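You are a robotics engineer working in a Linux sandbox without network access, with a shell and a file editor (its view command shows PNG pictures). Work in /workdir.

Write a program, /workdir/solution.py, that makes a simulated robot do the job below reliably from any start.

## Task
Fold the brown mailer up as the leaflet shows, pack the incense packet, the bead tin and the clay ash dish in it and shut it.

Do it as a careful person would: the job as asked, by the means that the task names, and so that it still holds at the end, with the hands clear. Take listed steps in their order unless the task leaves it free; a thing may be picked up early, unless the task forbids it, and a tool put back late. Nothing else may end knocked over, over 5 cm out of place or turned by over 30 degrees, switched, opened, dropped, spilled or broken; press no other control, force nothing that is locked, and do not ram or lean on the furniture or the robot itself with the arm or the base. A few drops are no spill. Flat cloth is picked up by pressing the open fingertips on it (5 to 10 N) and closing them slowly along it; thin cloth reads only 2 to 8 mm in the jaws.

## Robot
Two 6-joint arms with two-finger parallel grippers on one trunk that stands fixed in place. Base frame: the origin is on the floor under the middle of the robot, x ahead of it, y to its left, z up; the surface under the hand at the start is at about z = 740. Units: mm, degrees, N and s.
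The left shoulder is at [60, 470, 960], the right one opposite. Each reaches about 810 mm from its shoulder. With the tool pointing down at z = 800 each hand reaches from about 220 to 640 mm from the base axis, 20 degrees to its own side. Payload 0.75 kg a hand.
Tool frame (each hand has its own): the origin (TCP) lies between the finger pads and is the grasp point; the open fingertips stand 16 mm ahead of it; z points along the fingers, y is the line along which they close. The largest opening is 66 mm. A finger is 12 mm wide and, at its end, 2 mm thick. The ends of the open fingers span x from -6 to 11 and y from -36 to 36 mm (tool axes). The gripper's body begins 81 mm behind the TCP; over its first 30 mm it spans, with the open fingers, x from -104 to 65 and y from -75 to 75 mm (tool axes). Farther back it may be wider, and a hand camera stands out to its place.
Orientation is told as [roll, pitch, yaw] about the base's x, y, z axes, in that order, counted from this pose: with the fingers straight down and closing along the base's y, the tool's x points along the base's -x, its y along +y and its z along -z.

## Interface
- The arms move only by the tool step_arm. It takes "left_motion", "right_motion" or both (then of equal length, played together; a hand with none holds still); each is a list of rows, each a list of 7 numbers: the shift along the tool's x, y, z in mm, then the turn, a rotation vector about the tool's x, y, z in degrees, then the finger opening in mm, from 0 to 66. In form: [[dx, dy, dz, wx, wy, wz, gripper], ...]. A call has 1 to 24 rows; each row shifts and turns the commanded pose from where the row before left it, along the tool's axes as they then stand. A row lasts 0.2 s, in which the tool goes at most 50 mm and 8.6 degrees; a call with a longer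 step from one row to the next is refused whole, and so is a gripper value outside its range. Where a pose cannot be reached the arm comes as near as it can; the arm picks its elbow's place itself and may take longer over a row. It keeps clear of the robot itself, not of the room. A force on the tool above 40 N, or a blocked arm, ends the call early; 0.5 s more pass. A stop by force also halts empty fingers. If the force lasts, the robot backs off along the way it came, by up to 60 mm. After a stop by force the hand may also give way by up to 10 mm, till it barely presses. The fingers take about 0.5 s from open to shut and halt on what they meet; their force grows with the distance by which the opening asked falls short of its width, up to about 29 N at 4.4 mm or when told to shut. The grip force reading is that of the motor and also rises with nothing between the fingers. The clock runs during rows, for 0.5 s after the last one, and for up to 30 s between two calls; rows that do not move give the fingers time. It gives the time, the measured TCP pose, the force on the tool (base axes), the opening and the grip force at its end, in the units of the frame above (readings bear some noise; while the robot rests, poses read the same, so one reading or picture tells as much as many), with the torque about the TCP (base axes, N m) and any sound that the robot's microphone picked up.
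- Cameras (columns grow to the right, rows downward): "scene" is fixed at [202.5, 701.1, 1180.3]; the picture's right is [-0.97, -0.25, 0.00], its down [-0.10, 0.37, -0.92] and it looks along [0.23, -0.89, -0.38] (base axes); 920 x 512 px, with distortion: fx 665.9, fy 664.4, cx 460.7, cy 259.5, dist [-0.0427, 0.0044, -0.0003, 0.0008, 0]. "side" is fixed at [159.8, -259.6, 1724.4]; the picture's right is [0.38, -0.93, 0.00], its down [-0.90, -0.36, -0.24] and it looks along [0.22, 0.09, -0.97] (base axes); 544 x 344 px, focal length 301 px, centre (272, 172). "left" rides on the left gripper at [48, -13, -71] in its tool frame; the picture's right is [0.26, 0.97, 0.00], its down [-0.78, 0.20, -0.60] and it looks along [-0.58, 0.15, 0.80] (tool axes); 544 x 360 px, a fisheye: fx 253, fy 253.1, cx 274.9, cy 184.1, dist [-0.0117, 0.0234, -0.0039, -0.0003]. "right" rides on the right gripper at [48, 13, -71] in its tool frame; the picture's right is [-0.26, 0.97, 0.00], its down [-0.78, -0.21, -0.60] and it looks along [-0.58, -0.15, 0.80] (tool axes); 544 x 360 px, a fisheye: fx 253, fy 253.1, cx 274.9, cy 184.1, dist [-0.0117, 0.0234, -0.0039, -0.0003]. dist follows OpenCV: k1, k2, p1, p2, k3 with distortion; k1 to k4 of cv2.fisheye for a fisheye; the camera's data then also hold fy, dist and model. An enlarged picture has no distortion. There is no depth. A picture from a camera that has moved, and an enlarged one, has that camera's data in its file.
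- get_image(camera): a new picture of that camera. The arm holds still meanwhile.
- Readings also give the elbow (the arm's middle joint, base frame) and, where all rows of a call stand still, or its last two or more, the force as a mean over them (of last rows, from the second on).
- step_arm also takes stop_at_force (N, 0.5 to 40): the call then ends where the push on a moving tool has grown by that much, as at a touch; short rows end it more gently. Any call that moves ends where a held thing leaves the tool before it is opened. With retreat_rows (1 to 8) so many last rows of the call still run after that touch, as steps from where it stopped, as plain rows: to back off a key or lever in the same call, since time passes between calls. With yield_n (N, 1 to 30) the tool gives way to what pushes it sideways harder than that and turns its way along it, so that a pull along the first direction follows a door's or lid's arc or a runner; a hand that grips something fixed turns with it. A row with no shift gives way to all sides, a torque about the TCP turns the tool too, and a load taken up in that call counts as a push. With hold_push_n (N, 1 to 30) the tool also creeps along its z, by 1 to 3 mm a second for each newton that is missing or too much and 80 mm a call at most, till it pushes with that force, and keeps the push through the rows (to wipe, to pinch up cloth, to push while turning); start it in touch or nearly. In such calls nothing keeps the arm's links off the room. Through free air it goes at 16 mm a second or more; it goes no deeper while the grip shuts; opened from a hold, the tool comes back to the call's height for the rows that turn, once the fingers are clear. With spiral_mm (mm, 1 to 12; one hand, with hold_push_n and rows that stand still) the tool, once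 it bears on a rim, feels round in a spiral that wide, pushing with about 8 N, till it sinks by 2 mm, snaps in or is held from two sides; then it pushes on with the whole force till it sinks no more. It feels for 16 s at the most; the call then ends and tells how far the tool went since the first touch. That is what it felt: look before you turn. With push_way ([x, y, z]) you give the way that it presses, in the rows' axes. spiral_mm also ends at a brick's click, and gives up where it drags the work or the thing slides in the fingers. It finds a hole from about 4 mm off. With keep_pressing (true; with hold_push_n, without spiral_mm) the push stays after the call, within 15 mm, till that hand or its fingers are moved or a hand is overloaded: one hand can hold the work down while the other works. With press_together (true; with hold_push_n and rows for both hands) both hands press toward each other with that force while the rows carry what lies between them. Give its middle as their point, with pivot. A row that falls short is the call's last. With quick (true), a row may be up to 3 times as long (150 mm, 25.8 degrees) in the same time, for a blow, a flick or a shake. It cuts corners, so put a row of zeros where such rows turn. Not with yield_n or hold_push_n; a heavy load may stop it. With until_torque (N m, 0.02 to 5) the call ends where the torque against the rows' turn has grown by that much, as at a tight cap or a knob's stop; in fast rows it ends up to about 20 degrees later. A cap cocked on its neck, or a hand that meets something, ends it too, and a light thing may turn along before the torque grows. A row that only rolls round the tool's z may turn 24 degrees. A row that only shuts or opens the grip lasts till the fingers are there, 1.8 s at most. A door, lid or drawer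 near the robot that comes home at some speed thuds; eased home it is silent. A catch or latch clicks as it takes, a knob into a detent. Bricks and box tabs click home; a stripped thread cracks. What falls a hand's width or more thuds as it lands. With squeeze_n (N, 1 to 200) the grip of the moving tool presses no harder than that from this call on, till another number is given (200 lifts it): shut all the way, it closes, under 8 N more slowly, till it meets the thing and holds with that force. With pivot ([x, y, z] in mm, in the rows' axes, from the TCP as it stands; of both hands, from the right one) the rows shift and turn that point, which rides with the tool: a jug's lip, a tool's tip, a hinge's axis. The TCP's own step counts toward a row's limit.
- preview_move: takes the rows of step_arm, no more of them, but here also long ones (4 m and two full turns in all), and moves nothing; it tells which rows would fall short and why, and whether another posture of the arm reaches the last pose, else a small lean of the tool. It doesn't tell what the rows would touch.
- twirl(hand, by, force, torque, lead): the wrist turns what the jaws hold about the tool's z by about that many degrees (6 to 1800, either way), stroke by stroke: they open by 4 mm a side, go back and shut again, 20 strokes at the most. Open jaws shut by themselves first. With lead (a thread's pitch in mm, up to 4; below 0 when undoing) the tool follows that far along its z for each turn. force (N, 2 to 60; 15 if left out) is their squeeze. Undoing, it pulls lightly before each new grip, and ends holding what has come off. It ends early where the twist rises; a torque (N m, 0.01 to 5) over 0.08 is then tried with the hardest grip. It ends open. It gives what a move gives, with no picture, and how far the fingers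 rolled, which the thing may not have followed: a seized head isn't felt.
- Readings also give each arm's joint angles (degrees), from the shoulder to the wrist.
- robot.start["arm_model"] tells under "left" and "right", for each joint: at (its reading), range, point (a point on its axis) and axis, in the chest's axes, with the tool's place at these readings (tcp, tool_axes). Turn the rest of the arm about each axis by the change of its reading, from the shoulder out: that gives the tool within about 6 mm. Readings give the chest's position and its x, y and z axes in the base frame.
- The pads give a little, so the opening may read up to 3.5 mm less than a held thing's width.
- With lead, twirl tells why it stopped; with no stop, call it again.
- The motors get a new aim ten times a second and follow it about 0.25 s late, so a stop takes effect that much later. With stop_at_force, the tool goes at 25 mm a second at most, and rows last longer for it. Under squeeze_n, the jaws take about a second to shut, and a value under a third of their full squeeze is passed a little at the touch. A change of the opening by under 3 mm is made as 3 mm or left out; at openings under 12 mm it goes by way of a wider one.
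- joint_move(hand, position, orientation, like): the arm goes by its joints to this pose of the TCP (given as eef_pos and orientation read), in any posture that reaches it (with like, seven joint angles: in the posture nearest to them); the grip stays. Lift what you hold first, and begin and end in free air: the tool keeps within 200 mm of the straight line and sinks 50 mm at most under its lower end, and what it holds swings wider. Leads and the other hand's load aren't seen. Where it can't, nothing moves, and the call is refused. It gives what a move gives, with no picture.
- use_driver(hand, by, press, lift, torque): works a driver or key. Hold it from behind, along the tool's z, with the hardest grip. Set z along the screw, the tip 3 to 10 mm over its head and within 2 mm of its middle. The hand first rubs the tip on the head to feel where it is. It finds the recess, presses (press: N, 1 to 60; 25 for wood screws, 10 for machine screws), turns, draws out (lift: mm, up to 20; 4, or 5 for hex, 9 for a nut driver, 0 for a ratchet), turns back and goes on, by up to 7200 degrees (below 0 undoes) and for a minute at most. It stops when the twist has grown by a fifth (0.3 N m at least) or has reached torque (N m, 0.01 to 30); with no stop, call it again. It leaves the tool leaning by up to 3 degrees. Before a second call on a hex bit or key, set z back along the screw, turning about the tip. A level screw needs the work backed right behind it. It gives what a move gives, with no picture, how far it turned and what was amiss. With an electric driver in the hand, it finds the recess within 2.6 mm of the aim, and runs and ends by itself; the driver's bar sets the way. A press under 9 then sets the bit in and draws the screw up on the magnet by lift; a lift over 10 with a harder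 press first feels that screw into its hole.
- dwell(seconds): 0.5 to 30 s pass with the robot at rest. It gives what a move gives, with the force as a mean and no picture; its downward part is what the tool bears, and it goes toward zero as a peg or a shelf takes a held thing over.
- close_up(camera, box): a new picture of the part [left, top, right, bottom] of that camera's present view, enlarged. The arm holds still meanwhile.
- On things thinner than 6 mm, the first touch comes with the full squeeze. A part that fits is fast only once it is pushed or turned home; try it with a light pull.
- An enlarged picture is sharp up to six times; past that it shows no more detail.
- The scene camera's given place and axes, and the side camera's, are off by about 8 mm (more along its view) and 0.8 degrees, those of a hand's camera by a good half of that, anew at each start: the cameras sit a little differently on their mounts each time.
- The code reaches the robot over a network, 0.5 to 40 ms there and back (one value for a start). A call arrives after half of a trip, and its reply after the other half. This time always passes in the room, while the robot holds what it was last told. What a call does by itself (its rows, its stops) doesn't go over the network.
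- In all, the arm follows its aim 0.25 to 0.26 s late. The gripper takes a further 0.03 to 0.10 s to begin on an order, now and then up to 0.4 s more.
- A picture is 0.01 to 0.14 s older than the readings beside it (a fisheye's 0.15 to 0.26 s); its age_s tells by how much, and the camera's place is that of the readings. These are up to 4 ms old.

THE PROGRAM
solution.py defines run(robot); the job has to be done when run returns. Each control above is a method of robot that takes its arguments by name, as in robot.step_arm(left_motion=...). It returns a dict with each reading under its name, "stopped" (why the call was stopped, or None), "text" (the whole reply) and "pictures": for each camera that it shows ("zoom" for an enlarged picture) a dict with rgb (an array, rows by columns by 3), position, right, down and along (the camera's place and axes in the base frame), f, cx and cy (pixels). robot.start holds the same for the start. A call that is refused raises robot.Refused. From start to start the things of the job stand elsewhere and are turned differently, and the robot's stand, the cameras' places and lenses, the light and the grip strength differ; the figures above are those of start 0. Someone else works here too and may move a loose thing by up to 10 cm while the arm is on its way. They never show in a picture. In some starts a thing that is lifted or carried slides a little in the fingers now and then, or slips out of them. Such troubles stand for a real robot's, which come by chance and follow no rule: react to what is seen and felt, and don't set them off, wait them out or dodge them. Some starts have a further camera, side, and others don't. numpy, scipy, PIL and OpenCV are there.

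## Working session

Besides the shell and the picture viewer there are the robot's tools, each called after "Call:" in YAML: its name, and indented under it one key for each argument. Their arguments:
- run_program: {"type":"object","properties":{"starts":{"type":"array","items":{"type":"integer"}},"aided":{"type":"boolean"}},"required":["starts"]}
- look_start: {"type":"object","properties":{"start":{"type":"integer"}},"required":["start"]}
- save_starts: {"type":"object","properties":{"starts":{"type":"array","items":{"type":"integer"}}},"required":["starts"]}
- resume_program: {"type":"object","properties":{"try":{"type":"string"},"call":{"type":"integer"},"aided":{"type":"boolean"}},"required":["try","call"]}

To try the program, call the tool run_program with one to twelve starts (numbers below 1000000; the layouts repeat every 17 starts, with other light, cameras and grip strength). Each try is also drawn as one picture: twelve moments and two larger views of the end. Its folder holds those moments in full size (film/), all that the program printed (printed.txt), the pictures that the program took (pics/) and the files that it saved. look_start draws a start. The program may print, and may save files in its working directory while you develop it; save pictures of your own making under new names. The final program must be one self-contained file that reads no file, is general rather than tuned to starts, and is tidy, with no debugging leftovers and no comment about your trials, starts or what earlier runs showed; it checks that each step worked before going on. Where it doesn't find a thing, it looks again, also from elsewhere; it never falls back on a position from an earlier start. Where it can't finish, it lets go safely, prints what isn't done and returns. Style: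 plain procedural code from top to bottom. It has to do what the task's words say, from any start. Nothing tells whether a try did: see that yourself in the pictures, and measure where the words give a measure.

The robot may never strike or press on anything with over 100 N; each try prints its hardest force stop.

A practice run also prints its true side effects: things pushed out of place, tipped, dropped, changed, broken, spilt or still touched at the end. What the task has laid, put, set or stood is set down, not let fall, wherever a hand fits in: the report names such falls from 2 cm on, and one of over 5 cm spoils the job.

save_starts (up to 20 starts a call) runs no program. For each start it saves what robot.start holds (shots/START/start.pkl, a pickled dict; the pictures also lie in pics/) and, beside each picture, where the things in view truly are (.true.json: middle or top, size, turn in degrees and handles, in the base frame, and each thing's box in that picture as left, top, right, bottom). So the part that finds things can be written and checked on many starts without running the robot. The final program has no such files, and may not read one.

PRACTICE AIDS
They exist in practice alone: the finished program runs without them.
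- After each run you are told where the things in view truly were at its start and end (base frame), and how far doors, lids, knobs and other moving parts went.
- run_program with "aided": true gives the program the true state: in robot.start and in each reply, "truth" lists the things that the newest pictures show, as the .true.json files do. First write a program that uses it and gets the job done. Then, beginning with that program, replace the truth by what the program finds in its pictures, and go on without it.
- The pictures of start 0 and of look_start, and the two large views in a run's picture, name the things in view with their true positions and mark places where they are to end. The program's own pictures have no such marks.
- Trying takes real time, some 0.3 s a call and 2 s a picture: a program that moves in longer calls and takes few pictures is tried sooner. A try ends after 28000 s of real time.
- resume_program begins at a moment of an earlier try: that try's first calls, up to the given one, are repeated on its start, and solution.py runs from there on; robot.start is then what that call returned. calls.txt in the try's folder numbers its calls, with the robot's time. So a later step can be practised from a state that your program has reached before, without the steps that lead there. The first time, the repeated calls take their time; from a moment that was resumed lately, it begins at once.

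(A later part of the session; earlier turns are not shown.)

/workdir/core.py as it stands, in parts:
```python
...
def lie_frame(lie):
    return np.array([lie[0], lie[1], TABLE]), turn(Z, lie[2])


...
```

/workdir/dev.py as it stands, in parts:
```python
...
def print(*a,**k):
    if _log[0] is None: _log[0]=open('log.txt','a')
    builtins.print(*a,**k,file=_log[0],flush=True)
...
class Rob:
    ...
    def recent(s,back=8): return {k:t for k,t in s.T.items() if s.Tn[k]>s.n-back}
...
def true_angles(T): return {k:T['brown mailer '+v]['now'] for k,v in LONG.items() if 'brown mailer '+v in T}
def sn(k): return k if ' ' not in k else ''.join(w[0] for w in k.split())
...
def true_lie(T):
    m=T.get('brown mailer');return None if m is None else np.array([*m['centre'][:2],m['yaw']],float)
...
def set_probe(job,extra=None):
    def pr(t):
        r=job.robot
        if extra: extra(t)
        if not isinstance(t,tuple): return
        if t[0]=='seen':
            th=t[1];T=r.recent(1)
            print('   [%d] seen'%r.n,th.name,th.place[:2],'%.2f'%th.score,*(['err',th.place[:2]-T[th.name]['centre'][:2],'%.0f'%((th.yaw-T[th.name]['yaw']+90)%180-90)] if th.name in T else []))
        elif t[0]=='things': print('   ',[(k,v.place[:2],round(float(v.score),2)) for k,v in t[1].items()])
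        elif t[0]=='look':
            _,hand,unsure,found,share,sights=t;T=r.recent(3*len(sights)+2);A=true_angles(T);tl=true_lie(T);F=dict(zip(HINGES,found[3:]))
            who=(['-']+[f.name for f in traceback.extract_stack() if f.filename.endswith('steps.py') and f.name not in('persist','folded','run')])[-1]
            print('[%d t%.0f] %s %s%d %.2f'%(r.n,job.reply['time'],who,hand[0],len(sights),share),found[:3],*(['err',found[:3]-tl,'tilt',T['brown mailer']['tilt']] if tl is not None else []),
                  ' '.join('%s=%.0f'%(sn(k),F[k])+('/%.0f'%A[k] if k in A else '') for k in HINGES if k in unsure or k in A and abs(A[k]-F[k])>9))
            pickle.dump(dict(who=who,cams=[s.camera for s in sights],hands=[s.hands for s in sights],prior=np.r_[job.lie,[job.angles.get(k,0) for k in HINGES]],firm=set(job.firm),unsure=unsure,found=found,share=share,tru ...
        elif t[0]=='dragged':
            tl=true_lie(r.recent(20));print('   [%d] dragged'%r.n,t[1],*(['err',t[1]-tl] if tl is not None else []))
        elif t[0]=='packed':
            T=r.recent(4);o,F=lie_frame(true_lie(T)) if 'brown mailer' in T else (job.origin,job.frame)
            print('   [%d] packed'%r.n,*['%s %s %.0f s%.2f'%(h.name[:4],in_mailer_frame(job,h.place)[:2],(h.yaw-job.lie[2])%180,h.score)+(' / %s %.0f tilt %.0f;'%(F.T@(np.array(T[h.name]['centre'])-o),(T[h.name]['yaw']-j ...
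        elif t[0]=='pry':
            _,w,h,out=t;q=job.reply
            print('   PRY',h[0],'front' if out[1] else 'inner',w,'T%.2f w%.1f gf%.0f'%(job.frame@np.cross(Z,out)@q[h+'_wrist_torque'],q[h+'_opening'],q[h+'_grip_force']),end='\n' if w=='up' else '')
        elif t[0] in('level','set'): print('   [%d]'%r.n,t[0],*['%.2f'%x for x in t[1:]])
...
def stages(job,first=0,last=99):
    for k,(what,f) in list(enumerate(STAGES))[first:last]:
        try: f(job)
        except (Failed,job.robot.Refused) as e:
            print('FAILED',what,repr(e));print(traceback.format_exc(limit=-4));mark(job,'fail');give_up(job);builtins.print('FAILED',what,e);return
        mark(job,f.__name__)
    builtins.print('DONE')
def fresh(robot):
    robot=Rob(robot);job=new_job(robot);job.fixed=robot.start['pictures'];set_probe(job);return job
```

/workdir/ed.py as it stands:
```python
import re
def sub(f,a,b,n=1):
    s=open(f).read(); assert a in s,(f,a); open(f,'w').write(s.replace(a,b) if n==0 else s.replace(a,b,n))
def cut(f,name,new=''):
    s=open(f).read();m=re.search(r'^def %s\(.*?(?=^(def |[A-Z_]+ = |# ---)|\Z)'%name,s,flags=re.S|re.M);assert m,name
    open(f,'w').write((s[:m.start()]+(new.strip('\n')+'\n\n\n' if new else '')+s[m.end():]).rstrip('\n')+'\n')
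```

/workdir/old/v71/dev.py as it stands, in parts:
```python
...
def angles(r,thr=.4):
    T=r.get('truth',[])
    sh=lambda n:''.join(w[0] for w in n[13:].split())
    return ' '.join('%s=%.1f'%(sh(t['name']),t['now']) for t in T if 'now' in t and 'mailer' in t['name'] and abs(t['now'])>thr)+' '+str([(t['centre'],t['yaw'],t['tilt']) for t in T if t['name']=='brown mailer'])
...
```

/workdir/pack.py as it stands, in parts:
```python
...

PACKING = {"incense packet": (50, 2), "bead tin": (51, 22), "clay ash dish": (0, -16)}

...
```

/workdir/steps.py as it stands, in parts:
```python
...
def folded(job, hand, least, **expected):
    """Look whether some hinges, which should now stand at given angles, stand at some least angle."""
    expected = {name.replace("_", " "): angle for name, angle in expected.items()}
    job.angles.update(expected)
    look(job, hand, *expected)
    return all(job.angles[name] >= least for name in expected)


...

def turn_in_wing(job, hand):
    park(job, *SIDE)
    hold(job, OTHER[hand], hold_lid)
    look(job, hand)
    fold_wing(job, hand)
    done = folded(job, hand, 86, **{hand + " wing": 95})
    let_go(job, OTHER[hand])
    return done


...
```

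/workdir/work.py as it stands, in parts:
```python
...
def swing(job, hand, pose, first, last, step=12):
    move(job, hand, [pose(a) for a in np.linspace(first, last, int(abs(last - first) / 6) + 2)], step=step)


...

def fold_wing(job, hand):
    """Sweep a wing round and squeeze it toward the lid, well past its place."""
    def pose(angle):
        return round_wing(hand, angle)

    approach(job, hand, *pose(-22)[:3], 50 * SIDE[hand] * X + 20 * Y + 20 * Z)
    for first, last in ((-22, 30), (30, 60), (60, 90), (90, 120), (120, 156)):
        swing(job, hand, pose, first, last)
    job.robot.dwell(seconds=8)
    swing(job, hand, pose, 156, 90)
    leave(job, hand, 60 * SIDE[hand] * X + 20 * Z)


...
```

Call:
resume_program:
  try: "081_start1006"
  call: 600
  aided: true

```text
start 1006: the program ran to its end; ended at 1123 s after 1 calls; force stops 0; side effects: mailer right roll is still touched; picture: runs/084_start1006/film.png
truly, at the start (base frame, mm): brown mailer middle [313.0, -116.0, 741.0], turned -90.0 degrees; incense packet middle [515.0, -301.0, 749.0], turned 11.0 degrees; brown mailer inside top [317.0, -116.0, 743.0], turned -90.0 degrees; bead tin middle [448.0, 181.0, 749.0], turned 47.0 degrees; clay ash dish middle [577.0, -416.0, 748.0], turned 150.0 degrees; brown mailer left outer wall middle [313.0, 9.0, 741.0], turned to -0.0 degrees (shut 90.0, open 0.0); brown mailer left wall top middle [313.0, 44.0, 741.0], turned to 0.0 degrees (shut 90.0, open 0.0); brown mailer left front ear middle [229.0, -2.0, 741.0], turned to -0.0 degrees (shut 90.0, open 0.0); brown mailer left inner wall middle [313.0, 78.0, 741.0], turned to 0.0 degrees (shut 90.0, open 0.0); brown mailer left back ear middle [397.0, -2.0, 741.0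], turned to 0.0 degrees (shut 90.0, open 0.0); brown mailer front wall middle [228.0, -116.0, 741.0], turned to -0.0 degrees (shut 90.0, open 0.0); brown mailer right inner wall middle [313.0, -310.0, 741.0], turned to 0.0 degrees (shut 90.0, open 0.0); brown mailer back wall middle [399.0, -116.0, 741.0], turned to -0.0 degrees (shut 90.0, open 0.0); brown mailer right wall top middle [313.0, -276.0, 741.0], turned to 0.0 degrees (shut 90.0, open 0.0); clay trunk middle [420.0, -563.0, 810.0], turned -90.0 degrees; clay bough middle [475.0, -505.0, 784.0], turned 0.0 degrees
truly, at the end (base frame, mm): brown mailer middle [369.0, 34.0, 741.0], turned -91.0 degrees; incense packet middle [378.0, 87.0, 752.0], turned -9.0 degrees; brown mailer inside top [373.0, 34.0, 743.0], turned -91.0 degrees; bead tin middle [391.0, -18.0, 752.0], turned -29.0 degrees; clay ash dish middle [356.0, 29.0, 751.0], turned 179.0 degrees; brown mailer right wall top middle [367.0, -55.0, 805.0], turned to 80.8 degrees (shut 90.0, open 0.0); brown mailer right outer wall middle [367.0, -59.0, 773.0], turned to 90.4 degrees (shut 90.0, open 0.0); brown mailer right inner wall middle [367.0, -51.0, 775.0], turned to 98.5 degrees (shut 90.0, open 0.0); brown mailer right lid wing middle [400.0, -47.0, 858.0], turned to 94.0 degrees (shut 90.0, open 0.0); brown mailer right front ear middle [337.0, -55.0, 772.0], turned to 90.0 degrees (shut 90.0, open 0.0); brown mailer right back ear middle [398.0, -56.0, 772.0], turned to 90.0 degrees (shut 90.0, open 0.0); brown mailer left lid wing middle [404.0, 112.0, 858.0], turned to 98.6 degrees (shut 90.0, open 0.0); brown mailer lid middle [425.0, 33.0, 857.0], turned to -0.3 degrees (shut 90.0, open 0.0); brown mailer front wall middle [315.0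, 36.0, 773.0], turned to 89.7 degrees (shut 90.0, open 0.0); brown mailer back wall middle [424.0, 33.0, 773.0], turned to 89.2 degrees (shut 90.0, open 0.0); brown mailer left wall top middle [371.0, 125.0, 805.0], turned to 83.6 degrees (shut 90.0, open 0.0)
truly, parts that move: brown mailer left outer wall turns from 90 (shut) to 0 (open) degrees: -0 at the start, -0.2 to 90.4 on the way, 89.6 at the end; brown mailer left wall top turns from 90 (shut) to 0 (open) degrees: 0 at the start, -1 to 98.8 on the way, 83.6 at the end; brown mailer left front ear turns from 90 (shut) to 0 (open) degrees: -0 at the start, -39.1 to 146.8 on the way, 89.5 at the end; brown mailer left inner wall turns from 90 (shut) to 0 (open) degrees: 0 at the start, 0 to 102.1 on the way, 95.7 at the end; brown mailer left back ear turns from 90 (shut) to 0 (open) degrees: 0 at the start, -30.2 to 147.5 on the way, 89.5 at the end; brown mailer front wall turns from 90 (shut) to 0 (open) degrees: -0 at the start, -0 to 151.5 on the way, 89.7 at the end; brown mailer right inner wall turns from 90 (shut) to 0 (open) degrees: 0 at the start, 0 to 109.9 on the way, 98.5 at the end; brown mailer back wall turns from 90 (shut) to 0 (open) degrees: -0 at the start, -0 to 98 on the way, 89.2 at the end
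front=90 back=89 lt=84 lw=99 ro=90 rt=81 ri=98 rw=94 rfe=90 rbe=90 [369.  34. -91.] [('incense packet', [378.0, 87.0, 752.0], -9.0), ('bead tin', [391.0, -18.0, 752.0], -29.0), ('clay ash dish', [356.0, 29.0, 751.0], 179.0)]
```

```bash
cd /workdir && for d in runs/079_start* runs/080_start0; do echo $d; grep -h "packed" $d/log.txt | sed -n '1p;2p;$p' | sed 's/ tilt 0//g; s/  */ /g' | cut -c1-250; done
```

```text
runs/079_start0
[396 t748] packed l2 0.92 [366.9 29.6 -89.9] err [-1.1 -2.4 -0.9] 
 [396] packed incense packet [ 12. -11. 2.9] 0.32 ('ince', array([ -2.4, -22.9, 36. ]), 91, 52) ('bead', array([-200. , 159.5, 9. ]), 14, 0) ('clay', array([388.9, 151.3, 8. ]), 83, 0)
 [396] packed incense packet [ 12. -11. 2.9] 0.32 ('ince', array([ -2.4, -22.9, 36. ]), 91, 52) ('bead', array([-200. , 159.5, 9. ]), 14, 0) ('clay', array([388.9, 151.3, 8. ]), 83, 0)
runs/079_start1
[440 t850] packed l2 0.97 [364.8 40.3 -90.8] err [2.8 2.3 0.2] 
 [440] packed incense packet [-45.1 3.4 2.9] 0.83 ('ince', array([-43.7, 1.6, 12. ]), 86, 0) ('bead', array([-179.6, 141.8, 9. ]), 123, 0) ('clay', array([312.7, 197.5, 8. ]), 132, 0)
 [514] packed clay ash dish [ 12. -11. 2.9] 0.88 ('ince', array([-45.9, 1.3, 12. ]), 85, 0) ('bead', array([58.2, 15.9, 12. ]), 9, 0) ('clay', array([ 12.1, -16. , 11. ]), 177, 0)
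runs/079_start10
[450 t870] packed l2 0.95 [370.8 33.2 -89.9] err [ 5.8 -0.8 0.1] 
 [450] packed incense packet [-4. -1. 2.9] 0.74 ('ince', array([-4.8, -8.8, 12. ]), 92, 0) ('bead', array([-193.3, 199.6, 9. ]), 116, 0) ('clay', array([323.4, 57.4, 8. ]), 83, 0)
 [500] packed clay ash dish [13. -0.6 2.9] 0.92 ('ince', array([-20.4, -13.5, 12. ]), 91, 0) ('bead', array([31.9, 14.2, 12. ]), 44, 0) ('clay', array([ 4.5, -15.6, 29. ]), 161, 0)
runs/079_start2
[430 t805] packed l2 0.94 [369.4 32. -90.3] err [-1.6 -4. -0.3] 
 [430] packed incense packet [-49. 0.8 2.9] 0.77 ('ince', array([-53. , 1.3, 12. ]), 87, 0) ('bead', array([-343.2, 63. , 9. ]), 82, 0) ('clay', array([181.3, 159.4, 8. ]), 78, 0)
 [505] packed clay ash dish [ 10. -15. 2.9] 0.81 ('ince', array([-54.7, 0.2, 12. ]), 87, 0) ('bead', array([44.2, 25.5, 12. ]), 175, 0) ('clay', array([ 4.4, -15.6, 11. ]), 166, 0)
runs/079_start3
[396 t767] packed l2 0.95 [369.6 34.2 -90.8] err [-0.4 1.2 0.2] 
 [396] packed incense packet [ 13.2 -14.8 2.9] 0.61 ('ince', array([ 14.4, -15.4, 12. ]), 90, 0) ('bead', array([-193.2, 156.5, 9. ]), 138, 0) ('clay', array([447.1, 214. , 8. ]), 61, 0)
 [467] packed clay ash dish [-3.9 2.1 2.9] 0.90 ('ince', array([ 30.4, -35.6, 39. ]), 89, 70) ('bead', array([-18.9, 26.8, 12. ]), 44, 0) ('clay', array([-10.7, -3.5, 26. ]), 117, 29)
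runs/079_start4
[410 t797] packed l2 0.94 [370.2 33.6 -90.6] err [ 0.2 -1.4 -0.6] 
 [410] packed incense packet [18. -2.8 2.9] 0.46 ('ince', array([ 8.8, -21.1, 33. ]), 91, 43) ('bead', array([-259.5, 194.1, 9. ]), 123, 0) ('clay', array([268.5, 199.7, 8. ]), 128, 0)
 [487] packed clay ash dish [-15.9 -9.1 2.9] 0.90 ('ince', array([ 14.9, -17.1, 12. ]), 90, 0) ('bead', array([-47.5, 27.4, 12. ]), 70, 0) ('clay', array([-19.1, -14.3, 22. ]), 165, 41)
runs/079_start6
[437 t827] packed l2 0.88 [372. 36.6 -89.3] err [ 8. 2.6 -0.3] 
 [437] packed incense packet [-44. 2.5 2.9] 0.84 ('ince', array([-42.5, -6.4, 12. ]), 84, 0) ('bead', array([-185.6, 150.3, 9. ]), 95, 0) ('clay', array([445.9, 107.7, 8. ]), 29, 0)
 [494] packed clay ash dish [ 8.9 -10.1 2.9] 0.89 ('ince', array([-48.1, -7.8, 12. ]), 85, 0) ('bead', array([51.1, 11.2, 12. ]), 7, 0) ('clay', array([ 8.8, -20.4, 11. ]), 149, 0)
runs/079_start7
[448 t832] packed l2 0.92 [366.2 48. -85.9] err [-0.8 -4. -0.9] 
 [448] packed incense packet [-29.5 8.1 2.9] 0.81 ('ince', array([-34.5, 8.3, 12. ]), 81, 0) ('bead', array([-202. , 175.6, 9. ]), 132, 0) ('clay', array([312.8, 55.8, 8. ]), 147, 0)
 [498] packed bead tin [31.5 15. 2.9] 0.92 ('ince', array([-145.2, -73.1, 185. ]), 155, 57) ('bead', array([27. , 16.5, 12. ]), 47, 0) ('clay', array([286.3, 104.8, 8. ]), 153, 0)
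runs/079_start8
[443 t841] packed l2 0.97 [370. 29.4 -90.6] err [ 3. 1.4 -0.6] 
 [443] packed incense packet [-50. 0.5 2.9] 0.82 ('ince', array([-48.5, -2.5, 12. ]), 86, 0) ('bead', array([-196.3, 175.1, 9. ]), 127, 0) ('clay', array([327.8, 174.1, 8. ]), 98, 0)
 [495] packed clay ash dish [ 7.1 -10.9 2.9] 0.87 ('ince', array([-50.2, -2.6, 12. ]), 86, 0) ('bead', array([50.6, 15.3, 12. ]), 48, 0) ('clay', array([ 7.9, -16. , 11. ]), 8, 0)
runs/079_start9
[403 t780] packed l2 0.94 [367.3 30.4 -91.4] err [-2.7 -0.6 -0.4] 
 [403] packed incense packet [-48. -0.1 2.9] 0.75 ('ince', array([-48.6, 2.6, 12. ]), 85, 0) ('bead', array([-198.4, 159.1, 9. ]), 75, 0) ('clay', array([337.5, 211.9, 8. ]), 82, 0)
 [454] packed clay ash dish [ 8.4 -15.8 2.9] 0.80 ('ince', array([-50.9, 3. , 12. ]), 85, 0) ('bead', array([47.4, 29.5, 12. ]), 171, 0) ('clay', array([ 7.5, -13.5, 11. ]), 125, 0)
runs/080_start0
 [392] packed ince [-10. 1.] 89 s0.79 / [-11. -1. 12.] 90;
 [412] packed ince [-44. 2.9] 83 s0.82 / [-45. 4. 12.] 84;
 [494] packed ince [-48. 3.9] 84 s0.84 / [-48. 4. 12.] 84; bead [48.9 27.1] 90 s0.91 / [48. 28. 12.] 111; clay [ 13. -15.] 90 s0.84 / [ 12. -16. 11.] 23;
```

```bash
cd /workdir && python3 - <<'E'
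from ed import *
sub('work.py','''def fold_wing(job, hand):
    """Sweep a wing round and squeeze it toward the lid, well past its place."""''','''def fold_wing(job, hand, reach):
    """Sweep a wing round and squeeze it toward the lid, well past its place."""''')
sub('work.py','(120, 156)):','(120, reach)):')
sub('work.py','swing(job, hand, pose, 156, 90)','swing(job, hand, pose, reach, 90)')
sub('steps.py','''def turn_in_wing(job, hand):
    park''','''def turn_in_wing(job, hand):
    """Fold a wing just square: any less and it meets the side's top, much more and it meets what is packed."""
    park''')
sub('steps.py','''    fold_wing(job, hand)
    done = folded(job, hand, 86, **{hand + " wing": 95})''','''    fold_wing(job, hand, 151 if job.angles[hand + " wing"] < 70 else 155)
    done = folded(job, hand, 88.5, **{hand + " wing": 92})''')
sub('pack.py','"incense packet": (50, 2), "bead tin": (51, 22)','"incense packet": (48, 2), "bead tin": (50, 22)')
E
cat >> dev.py <<'E'
def census(job,tag):
    r=job.robot.close_up(camera='scene',box=[380,180,860,450]);T=job.robot.recent(1)
    if 'brown mailer' not in T: print('CENSUS',tag,'none');return
    o,F=lie_frame(true_lie(T));A=true_angles(T)
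    print('CENSUS',tag,' '.join('%s=%.1f'%(sn(k),A[k]) for k in('left wing','right wing','lid','flap') if k in A),*['%s %s %.0f'%(k[:4],(F.T@(np.array(T[k]['centre'])-o)),(T[k]['yaw']-T['brown mailer']['yaw'])%180) for k in SIZES if k in T])
_tuck=steps.tuck_flap
def _t(job):
    census(job,'pre');_tuck(job)
steps.tuck_flap=_t
E
cat > solution.py <<'E'
import sys; sys.path.insert(0,'/workdir')
from dev import *
def run(robot):
    job=fresh(robot); stages(job); census(job,'end')
E
```

```text
(no output)
```

Call:
run_program:
  starts: [1006,1019,1018,1004,1009,1010,1011,1012,1013,5]
  aided: true

```text
start 1006: the program ran to its end; ended at 1219 s after 647 calls; force stops 0; side effects: none; picture: runs/085_start1006/film.png
truly, at the start (base frame, mm): brown mailer middle [313.0, -116.0, 741.0], turned -90.0 degrees; incense packet middle [515.0, -301.0, 749.0], turned 11.0 degrees; brown mailer inside top [317.0, -116.0, 743.0], turned -90.0 degrees; bead tin middle [448.0, 181.0, 749.0], turned 47.0 degrees; clay ash dish middle [577.0, -416.0, 748.0], turned 150.0 degrees; brown mailer left outer wall middle [313.0, 9.0, 741.0], turned to -0.0 degrees (shut 90.0, open 0.0); brown mailer left wall top middle [313.0, 44.0, 741.0], turned to 0.0 degrees (shut 90.0, open 0.0); brown mailer left front ear middle [229.0, -2.0, 741.0], turned to -0.0 degrees (shut 90.0, open 0.0); brown mailer left inner wall middle [313.0, 78.0, 741.0], turned to 0.0 degrees (shut 90.0, open 0.0); brown mailer left back ear middle [397.0, -2.0, 741.0], turned to 0.0 degrees (shut 90.0, open 0.0); brown mailer front wall middle [228.0, -116.0, 741.0], turned to -0.0 degrees (shut 90.0, open 0.0); brown mailer right inner wall middle [313.0, -310.0, 741.0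], turned to 0.0 degrees (shut 90.0, open 0.0); brown mailer back wall middle [399.0, -116.0, 741.0], turned to -0.0 degrees (shut 90.0, open 0.0); brown mailer right wall top middle [313.0, -276.0, 741.0], turned to 0.0 degrees (shut 90.0, open 0.0); clay trunk middle [420.0, -563.0, 810.0], turned -90.0 degrees; clay bough middle [475.0, -505.0, 784.0], turned 0.0 degrees
truly, at the end (base frame, mm): brown mailer middle [380.0, 28.0, 741.0], turned -94.0 degrees; incense packet middle [395.0, 79.0, 752.0], turned -11.0 degrees; brown mailer inside top [384.0, 27.0, 743.0], turned -94.0 degrees; bead tin middle [400.0, -24.0, 752.0], turned -179.0 degrees; clay ash dish middle [366.0, 22.0, 751.0], turned 177.0 degrees; brown mailer left wall top middle [386.0, 118.0, 805.0], turned to 82.6 degrees (shut 90.0, open 0.0); brown mailer left front ear middle [355.0, 120.0, 772.0], turned to 89.5 degrees (shut 90.0, open 0.0); brown mailer left outer wall middle [386.0, 121.0, 773.0], turned to 89.6 degrees (shut 90.0, open 0.0); brown mailer left inner wall middle [386.0, 114.0, 774.0], turned to 96.7 degrees (shut 90.0, open 0.0); brown mailer left lid wing middle [387.0, 109.0, 779.0], turned to 91.5 degrees (shut 90.0, open 0.0); brown mailer left back ear middle [415.0, 116.0, 771.0], turned to 89.5 degrees (shut 90.0, open 0.0); brown mailer right wall top middle [374.0, -62.0, 805.0], turned to 80.7 degrees (shut 90.0, open 0.0); brown mailer right front ear middle [344.0, -60.0, 772.0], turned to 89.5 degrees (shut 90.0, open 0.0); brown mailer right outer wall middle [374.0, -66.0, 773.0], turned to 89.6 degrees (shut 90.0, open 0.0); brown mailer right inner wall middle [375.0, -59.0, 775.0], turned to 98.6 degrees (shut 90.0, open 0.0); brown mailer right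 lid wing middle [376.0, -53.0, 779.0], turned to 92.3 degrees (shut 90.0, open 0.0)
truly, parts that move: brown mailer left outer wall turns from 90 (shut) to 0 (open) degrees: -0 at the start, -0.4 to 90.4 on the way, 89.6 at the end; brown mailer left wall top turns from 90 (shut) to 0 (open) degrees: 0 at the start, -0.8 to 99 on the way, 82.6 at the end; brown mailer left front ear turns from 90 (shut) to 0 (open) degrees: -0 at the start, -30.6 to 146.6 on the way, 89.5 at the end; brown mailer left inner wall turns from 90 (shut) to 0 (open) degrees: 0 at the start, 0 to 101.8 on the way, 96.7 at the end; brown mailer left back ear turns from 90 (shut) to 0 (open) degrees: 0 at the start, -29.1 to 149.6 on the way, 89.5 at the end; brown mailer front wall turns from 90 (shut) to 0 (open) degrees: -0 at the start, -0 to 149.3 on the way, 89.3 at the end; brown mailer right inner wall turns from 90 (shut) to 0 (open) degrees: 0 at the start, 0 to 110.2 on the way, 98.6 at the end; brown mailer back wall turns from 90 (shut) to 0 (open) degrees: -0 at the start, -0.1 to 96.9 on the way, 91.1 at the end
DONE

start 1019: the program ran to its end; ended at 1227 s after 650 calls; force stops 0; side effects: none; picture: runs/085_start1019/film.png
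truly, at the start (base frame, mm): brown mailer middle [379.0, -41.0, 741.0], turned -128.0 degrees; incense packet middle [375.0, -304.0, 749.0], turned 80.0 degrees; brown mailer inside top [383.0, -43.0, 743.0], turned -128.0 degrees; bead tin middle [403.0, 263.0, 749.0], turned -176.0 degrees; clay ash dish middle [266.0, -305.0, 748.0], turned 52.0 degrees; brown mailer front wall middle [312.0, 11.0, 741.0], turned to 0.0 degrees (shut 90.0, open 0.0); brown mailer left front ear middle [382.0, 101.0, 741.0], turned to -0.0 degrees (shut 90.0, open 0.0); brown mailer left outer wall middle [456.0, 58.0, 741.0], turned to -0.0 degrees (shut 90.0, open 0.0); brown mailer left wall top middle [477.0, 86.0, 741.0], turned to 0.0 degrees (shut 90.0, open 0.0); brown mailer right front ear middle [243.0, -79.0, 741.0], turned to -0.0 degrees (shut 90.0, open 0.0); brown mailer back wall middle [447.0, -93.0, 741.0], turned to -0.0 degrees (shut 90.0, open 0.0); brown mailer left inner wall middle [498.0, 113.0, 741.0], turned to 0.0 degrees (shut 90.0, open 0.0); brown mailer left back ear middle [516.0, -2.0, 741.0], turned to 0.0 degrees (shut 90.0, open 0.0); brown mailer right outer wall middle [303.0, -140.0, 741.0], turned to -0.0 degrees (shut 90.0, open 0.0); brown mailer right lid wing middle [449.0, -228.0, 741.0], turned to 0.0 degrees (shut 90.0, open 0.0); brown mailer right wall top middle [282.0, -167.0, 741.0], turned to 0.0 degrees (shut 90.0, open 0.0)
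truly, at the end (base frame, mm): brown mailer middle [380.0, 35.0, 741.0], turned -93.0 degrees; incense packet middle [383.0, 89.0, 752.0], turned -3.0 degrees; bead tin middle [401.0, -16.0, 752.0], turned 92.0 degrees; clay ash dish middle [367.0, 29.0, 751.0], turned 139.0 degrees; brown mailer left wall top middle [385.0, 125.0, 805.0], turned to 83.6 degrees (shut 90.0, open 0.0); brown mailer left front ear middle [354.0, 126.0, 772.0], turned to 89.5 degrees (shut 90.0, open 0.0); brown mailer left outer wall middle [385.0, 128.0, 773.0], turned to 89.6 degrees (shut 90.0, open 0.0); brown mailer left inner wall middle [385.0, 121.0, 774.0], turned to 95.7 degrees (shut 90.0, open 0.0); brown mailer left lid wing middle [386.0, 115.0, 779.0], turned to 93.8 degrees (shut 90.0, open 0.0); brown mailer left back ear middle [414.0, 124.0, 771.0], turned to 89.5 degrees (shut 90.0, open 0.0); clay bough middle [425.0, -505.0, 784.0], turned 0.0 degrees; brown mailer right wall top middle [376.0, -55.0, 805.0], turned to 83.2 degrees (shut 90.0, open 0.0); clay trunk middle [370.0, -563.0, 810.0], turned -90.0 degrees; brown mailer lid middle [381.0, 35.0, 802.0], turned to 91.4 degrees (shut 90.0, open 0.0); brown mailer right front ear middle [346.0, -54.0, 772.0], turned to 89.5 degrees (shut 90.0, open 0.0); brown mailer right outer wall middle [376.0, -58.0, 773.0], turned to 89.6 degrees (shut 90.0, open 0.0)
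truly, parts that move: brown mailer front wall turns from 90 (shut) to 0 (open) degrees: 0 at the start, 0 to 153.5 on the way, 89.3 at the end; brown mailer left front ear turns from 90 (shut) to 0 (open) degrees: -0 at the start, -46.2 to 144.2 on the way, 89.5 at the end; brown mailer left outer wall turns from 90 (shut) to 0 (open) degrees: -0 at the start, -0.1 to 90.4 on the way, 89.6 at the end; brown mailer left wall top turns from 90 (shut) to 0 (open) degrees: 0 at the start, -1 to 98.7 on the way, 83.6 at the end; brown mailer right front ear turns from 90 (shut) to 0 (open) degrees: -0 at the start, -46.2 to 148.7 on the way, 89.5 at the end; brown mailer back wall turns from 90 (shut) to 0 (open) degrees: -0 at the start, -0.1 to 92 on the way, 91.1 at the end; brown mailer left inner wall turns from 90 (shut) to 0 (open) degrees: 0 at the start, 0 to 102.1 on the way, 95.7 at the end; brown mailer left back ear turns from 90 (shut) to 0 (open) degrees: 0 at the start, -29.5 to 143.9 on the way, 89.5 at the end
DONE

start 1018: the program ran to its end; ended at 1135 s after 600 calls; force stops 0; side effects: none; picture: runs/085_start1018/film.png
truly, at the start (base frame, mm): brown mailer middle [342.0, -92.0, 741.0], turned -92.0 degrees; incense packet middle [436.0, -360.0, 749.0], turned 11.0 degrees; brown mailer inside top [346.0, -92.0, 743.0], turned -92.0 degrees; bead tin middle [267.0, 169.0, 749.0], turned -30.0 degrees; clay ash dish middle [425.0, -445.0, 748.0], turned 13.0 degrees; clay bough middle [425.0, -555.0, 784.0], turned 0.0 degrees; brown mailer left outer wall middle [348.0, 33.0, 741.0], turned to -0.0 degrees (shut 90.0, open 0.0); brown mailer left wall top middle [349.0, 67.0, 741.0], turned to 0.0 degrees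 (shut 90.0, open 0.0); clay wreath middle [467.0, -613.0, 809.0], turned 0.0 degrees; clay trunk middle [370.0, -613.0, 810.0], turned -90.0 degrees; brown mailer left inner wall middle [351.0, 102.0, 741.0], turned to 0.0 degrees (shut 90.0, open 0.0); brown mailer left back ear middle [431.0, 18.0, 741.0], turned to 0.0 degrees (shut 90.0, open 0.0); brown mailer left front ear middle [263.0, 25.0, 741.0], turned to -0.0 degrees (shut 90.0, open 0.0); pegged painting block middle [425.0, -585.0, 756.0], turned -90.0 degrees; brown mailer right inner wall middle [334.0, -286.0, 741.0], turned to 0.0 degrees (shut 90.0, open 0.0); brown mailer back wall middle [428.0, -96.0, 741.0], turned to -0.0 degrees (shut 90.0, open 0.0)
truly, at the end (base frame, mm): brown mailer middle [374.0, 34.0, 741.0], turned -94.0 degrees; incense packet middle [381.0, 84.0, 752.0], turned 169.0 degrees; brown mailer inside top [378.0, 34.0, 743.0], turned -94.0 degrees; bead tin middle [392.0, -18.0, 752.0], turned -119.0 degrees; clay ash dish middle [356.0, 28.0, 751.0], turned 129.0 degrees; brown mailer left wall top middle [381.0, 124.0, 805.0], turned to 83.4 degrees (shut 90.0, open 0.0); brown mailer left front ear middle [351.0, 126.0, 772.0], turned to 89.5 degrees (shut 90.0, open 0.0); brown mailer left outer wall middle [381.0, 128.0, 773.0], turned to 89.6 degrees (shut 90.0, open 0.0); brown mailer left lid wing middle [382.0, 115.0, 779.0], turned to 91.2 degrees (shut 90.0, open 0.0); brown mailer left inner wall middle [381.0, 120.0, 774.0], turned to 95.9 degrees (shut 90.0, open 0.0); brown mailer left back ear middle [411.0, 122.0, 771.0], turned to 89.5 degrees (shut 90.0, open 0.0); folded teal t-shirt middle [385.0, 500.0, 771.0], turned -89.0 degrees; brown mailer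 right wall top middle [368.0, -56.0, 805.0], turned to 86.1 degrees (shut 90.0, open 0.0); folded teal t-shirt middle [390.0, 507.0, 750.0], turned -91.0 degrees; brown mailer right outer wall middle [367.0, -59.0, 773.0], turned to 89.6 degrees (shut 90.0, open 0.0); brown mailer right front ear middle [337.0, -53.0, 772.0], turned to 89.5 degrees (shut 90.0, open 0.0)
truly, parts that move: brown mailer left outer wall turns from 90 (shut) to 0 (open) degrees: -0 at the start, -0.2 to 90.4 on the way, 89.6 at the end; brown mailer left wall top turns from 90 (shut) to 0 (open) degrees: 0 at the start, -0.8 to 98.8 on the way, 83.4 at the end; brown mailer left inner wall turns from 90 (shut) to 0 (open) degrees: 0 at the start, 0 to 102.7 on the way, 95.9 at the end; brown mailer left back ear turns from 90 (shut) to 0 (open) degrees: 0 at the start, -31.2 to 144.7 on the way, 89.5 at the end; brown mailer left front ear turns from 90 (shut) to 0 (open) degrees: -0 at the start, -29.4 to 148.3 on the way, 89.5 at the end; brown mailer right inner wall turns from 90 (shut) to 0 (open) degrees: 0 at the start, 0 to 101.7 on the way, 93.2 at the end; brown mailer back wall turns from 90 (shut) to 0 (open) degrees: -0 at the start, -0 to 92.5 on the way, 91.1 at the end; brown mailer right wall top turns from 90 (shut) to 0 (open) degrees: 0 at the start, -0.8 to 99 on the way, 86.1 at the end
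DONE

start 1004: the program ran to its end; ended at 1170 s after 609 calls; force stops 0; side effects: none; picture: runs/085_start1004/film.png
truly, at the start (base frame, mm): brown mailer middle [376.0, -113.0, 741.0], turned -66.0 degrees; incense packet middle [413.0, -413.0, 749.0], turned -134.0 degrees; brown mailer inside top [380.0, -112.0, 743.0], turned -66.0 degrees; bead tin middle [515.0, 221.0, 749.0], turned 30.0 degrees; clay ash dish middle [558.0, -275.0, 748.0], turned -139.0 degrees; brown mailer left wall top middle [310.0, 32.0, 741.0], turned to 0.0 degrees (shut 90.0, open 0.0); brown mailer left inner wall middle [296.0, 64.0, 741.0], turned to 0.0 degrees (shut 90.0, open 0.0); brown mailer left outer wall middle [325.0, 1.0, 741.0], turned to -0.0 degrees (shut 90.0, open 0.0); brown mailer left back ear middle [406.0, 25.0, 741.0], turned to 0.0 degrees (shut 90.0, open 0.0); clay bough middle [475.0, -505.0, 784.0], turned 0.0 degrees; clay trunk middle [420.0, -563.0, 810.0], turned -90.0 degrees; clay wreath middle [517.0, -563.0, 809.0], turned 0.0 degrees; brown mailer left front ear middle [253.0, -44.0, 741.0], turned to -0.0 degrees (shut 90.0, open 0.0); brown mailer left lid wing middle [487.0, 53.0, 741.0], turned to 0.0 degrees (shut 90.0, open 0.0); brown mailer right inner wall middle [456.0, -290.0, 741.0], turned to 0.0 degrees (shut 90.0, open 0.0); brown mailer back wall middle [454.0, -78.0, 741.0], turned to -0.0 degrees (shut 90.0, open 0.0)
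truly, at the end (base frame, mm): brown mailer middle [374.0, 32.0, 741.0], turned -93.0 degrees; incense packet middle [385.0, 83.0, 752.0], turned -9.0 degrees; brown mailer inside top [378.0, 32.0, 743.0], turned -93.0 degrees; bead tin middle [392.0, -18.0, 752.0], turned -71.0 degrees; clay ash dish middle [360.0, 27.0, 751.0], turned -47.0 degrees; brown mailer left wall top middle [378.0, 122.0, 805.0], turned to 83.8 degrees (shut 90.0, open 0.0); brown mailer left front ear middle [348.0, 123.0, 772.0], turned to 89.5 degrees (shut 90.0, open 0.0); brown mailer left outer wall middle [378.0, 125.0, 773.0], turned to 89.6 degrees (shut 90.0, open 0.0); brown mailer left lid wing middle [379.0, 113.0, 779.0], turned to 91.9 degrees (shut 90.0, open 0.0); brown mailer left inner wall middle [378.0, 118.0, 774.0], turned to 95.5 degrees (shut 90.0, open 0.0); brown mailer left back ear middle [408.0, 121.0, 771.0], turned to 89.5 degrees (shut 90.0, open 0.0); brown mailer right wall top middle [370.0, -58.0, 805.0], turned to 81.8 degrees (shut 90.0, open 0.0); brown mailer right front ear middle [340.0, -57.0, 772.0], turned to 89.5 degrees (shut 90.0, open 0.0); brown mailer lid middle [374.0, 32.0, 802.0], turned to 91.3 degrees (shut 90.0, open 0.0); brown mailer right outer wall middle [370.0, -61.0, 773.0], turned to 89.6 degrees (shut 90.0, open 0.0); brown mailer right inner wall middle [370.0, -54.0, 775.0], turned to 97.4 degrees (shut 90.0, open 0.0)
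truly, parts that move: brown mailer left wall top turns from 90 (shut) to 0 (open) degrees: 0 at the start, -0.9 to 98.9 on the way, 83.8 at the end; brown mailer left inner wall turns from 90 (shut) to 0 (open) degrees: 0 at the start, 0 to 101.7 on the way, 95.5 at the end; brown mailer left outer wall turns from 90 (shut) to 0 (open) degrees: -0 at the start, -0.2 to 90.4 on the way, 89.6 at the end; brown mailer left back ear turns from 90 (shut) to 0 (open) degrees: 0 at the start, -31.1 to 146.9 on the way, 89.5 at the end; brown mailer left front ear turns from 90 (shut) to 0 (open) degrees: -0 at the start, -38.6 to 147.5 on the way, 89.5 at the end; brown mailer left lid wing turns from 90 (shut) to 0 (open) degrees: 0 at the start, 0 to 154.9 on the way, 91.9 at the end; brown mailer right inner wall turns from 90 (shut) to 0 (open) degrees: 0 at the start, 0 to 102.2 on the way, 97.4 at the end; brown mailer back wall turns from 90 (shut) to 0 (open) degrees: -0 at the start, -0.1 to 92.5 on the way, 91.2 at the end
DONE

start 1009: the program ran to its end; ended at 1294 s after 675 calls; force stops 0; side effects: none; picture: runs/085_start1009/film.png
truly, at the start (base frame, mm): brown mailer middle [374.0, -122.0, 741.0], turned -125.0 degrees; incense packet middle [333.0, -414.0, 749.0], turned 148.0 degrees; brown mailer inside top [377.0, -124.0, 743.0], turned -125.0 degrees; bead tin middle [441.0, 177.0, 749.0], turned 5.0 degrees; clay ash dish middle [485.0, -408.0, 748.0], turned 120.0 degrees; brown mailer front wall middle [304.0, -73.0, 741.0], turned to 0.0 degrees (shut 90.0, open 0.0); brown mailer left front ear middle [370.0, 20.0, 741.0], turned to -0.0 degrees (shut 90.0, open 0.0); brown mailer right front ear middle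 [240.0, -167.0, 741.0], turned to -0.0 degrees (shut 90.0, open 0.0); brown mailer left outer wall middle [445.0, -19.0, 741.0], turned to -0.0 degrees (shut 90.0, open 0.0); brown mailer left wall top middle [465.0, 9.0, 741.0], turned to 0.0 degrees (shut 90.0, open 0.0); clay bough middle [425.0, -505.0, 784.0], turned 0.0 degrees; brown mailer right outer wall middle [302.0, -225.0, 741.0], turned to -0.0 degrees (shut 90.0, open 0.0); clay trunk middle [370.0, -563.0, 810.0], turned -90.0 degrees; brown mailer back wall middle [444.0, -171.0, 741.0], turned to -0.0 degrees (shut 90.0, open 0.0); brown mailer left inner wall middle [485.0, 38.0, 741.0], turned to 0.0 degrees (shut 90.0, open 0.0); brown mailer right wall top middle [283.0, -253.0, 741.0], turned to 0.0 degrees (shut 90.0, open 0.0)
truly, at the end (base frame, mm): brown mailer middle [372.0, 34.0, 741.0], turned -93.0 degrees; incense packet middle [383.0, 85.0, 752.0], turned 170.0 degrees; brown mailer inside top [376.0, 34.0, 743.0], turned -93.0 degrees; bead tin middle [392.0, -17.0, 752.0], turned -83.0 degrees; clay ash dish middle [357.0, 26.0, 751.0], turned -124.0 degrees; brown mailer left wall top middle [377.0, 125.0, 805.0], turned to 84.0 degrees (shut 90.0, open 0.0); brown mailer left front ear middle [347.0, 126.0, 772.0], turned to 89.5 degrees (shut 90.0, open 0.0); brown mailer left outer wall middle [377.0, 128.0, 773.0], turned to 89.6 degrees (shut 90.0, open 0.0); brown mailer left lid wing middle [378.0, 116.0, 779.0], turned to 91.2 degrees (shut 90.0, open 0.0); brown mailer left inner wall middle [377.0, 121.0, 774.0], turned to 95.3 degrees (shut 90.0, open 0.0); brown mailer left back ear middle [407.0, 123.0, 771.0], turned to 89.5 degrees (shut 90.0, open 0.0); brown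 mailer right wall top middle [368.0, -56.0, 805.0], turned to 81.0 degrees (shut 90.0, open 0.0); clay bough middle [425.0, -505.0, 784.0], turned 0.0 degrees; brown mailer lid middle [373.0, 34.0, 802.0], turned to 91.4 degrees (shut 90.0, open 0.0); clay trunk middle [370.0, -563.0, 810.0], turned -90.0 degrees; brown mailer right front ear middle [337.0, -54.0, 772.0], turned to 89.5 degrees (shut 90.0, open 0.0)
truly, parts that move: brown mailer front wall turns from 90 (shut) to 0 (open) degrees: 0 at the start, 0 to 149.8 on the way, 89.3 at the end; brown mailer left front ear turns from 90 (shut) to 0 (open) degrees: -0 at the start, -32.5 to 143.8 on the way, 89.5 at the end; brown mailer right front ear turns from 90 (shut) to 0 (open) degrees: -0 at the start, -32.5 to 145.4 on the way, 89.5 at the end; brown mailer left outer wall turns from 90 (shut) to 0 (open) degrees: -0 at the start, -0.2 to 90.4 on the way, 89.6 at the end; brown mailer left wall top turns from 90 (shut) to 0 (open) degrees: 0 at the start, -0.9 to 98.7 on the way, 84 at the end; brown mailer right outer wall turns from 90 (shut) to 0 (open) degrees: -0 at the start, -0.1 to 90.4 on the way, 89.6 at the end; brown mailer back wall turns from 90 (shut) to 0 (open) degrees: -0 at the start, -0.1 to 92 on the way, 91.1 at the end; brown mailer left inner wall turns from 90 (shut) to 0 (open) degrees: 0 at the start, 0 to 101.9 on the way, 95.3 at the end
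DONE

start 1010: the program ran to its end; ended at 1212 s after 648 calls; force stops 0; side effects: none; picture: runs/085_start1010/film.png
truly, at the start (base frame, mm): brown mailer middle [368.0, -8.0, 741.0], turned -124.0 degrees; incense packet middle [346.0, -418.0, 749.0], turned 144.0 degrees; brown mailer inside top [372.0, -11.0, 743.0], turned -124.0 degrees; bead tin middle [280.0, 260.0, 749.0], turned -135.0 degrees; clay ash dish middle [388.0, -319.0, 748.0], turned 62.0 degrees; brown mailer front wall middle [298.0, 39.0, 741.0], turned to 0.0 degrees (shut 90.0, open 0.0); brown mailer left front ear middle [362.0, 133.0, 741.0], turned to -0.0 degrees (shut 90.0, open 0.0); brown mailer right back ear middle [374.0, -150.0, 741.0], turned to 0.0 degrees (shut 90.0, open 0.0); brown mailer left outer wall middle [438.0, 95.0, 741.0], turned to -0.0 degrees (shut 90.0, open 0.0); brown mailer right lid wing middle [450.0, -190.0, 741.0], turned to 0.0 degrees (shut 90.0, open 0.0); brown mailer right inner wall middle [260.0, -169.0, 741.0], turned to 0.0 degrees (shut 90.0, open 0.0); brown mailer right wall top middle [279.0, -141.0, 741.0], turned to 0.0 degrees (shut 90.0, open 0.0); brown mailer back wall middle [439.0, -56.0, 741.0], turned to -0.0 degrees (shut 90.0, open 0.0); brown mailer left wall top middle [458.0, 124.0, 741.0], turned to 0.0 degrees (shut 90.0, open 0.0); brown mailer right outer wall middle [298.0, -112.0, 741.0], turned to -0.0 degrees (shut 90.0, open 0.0); brown mailer right front ear middle [235.0, -56.0, 741.0], turned to -0.0 degrees (shut 90.0, open 0.0)
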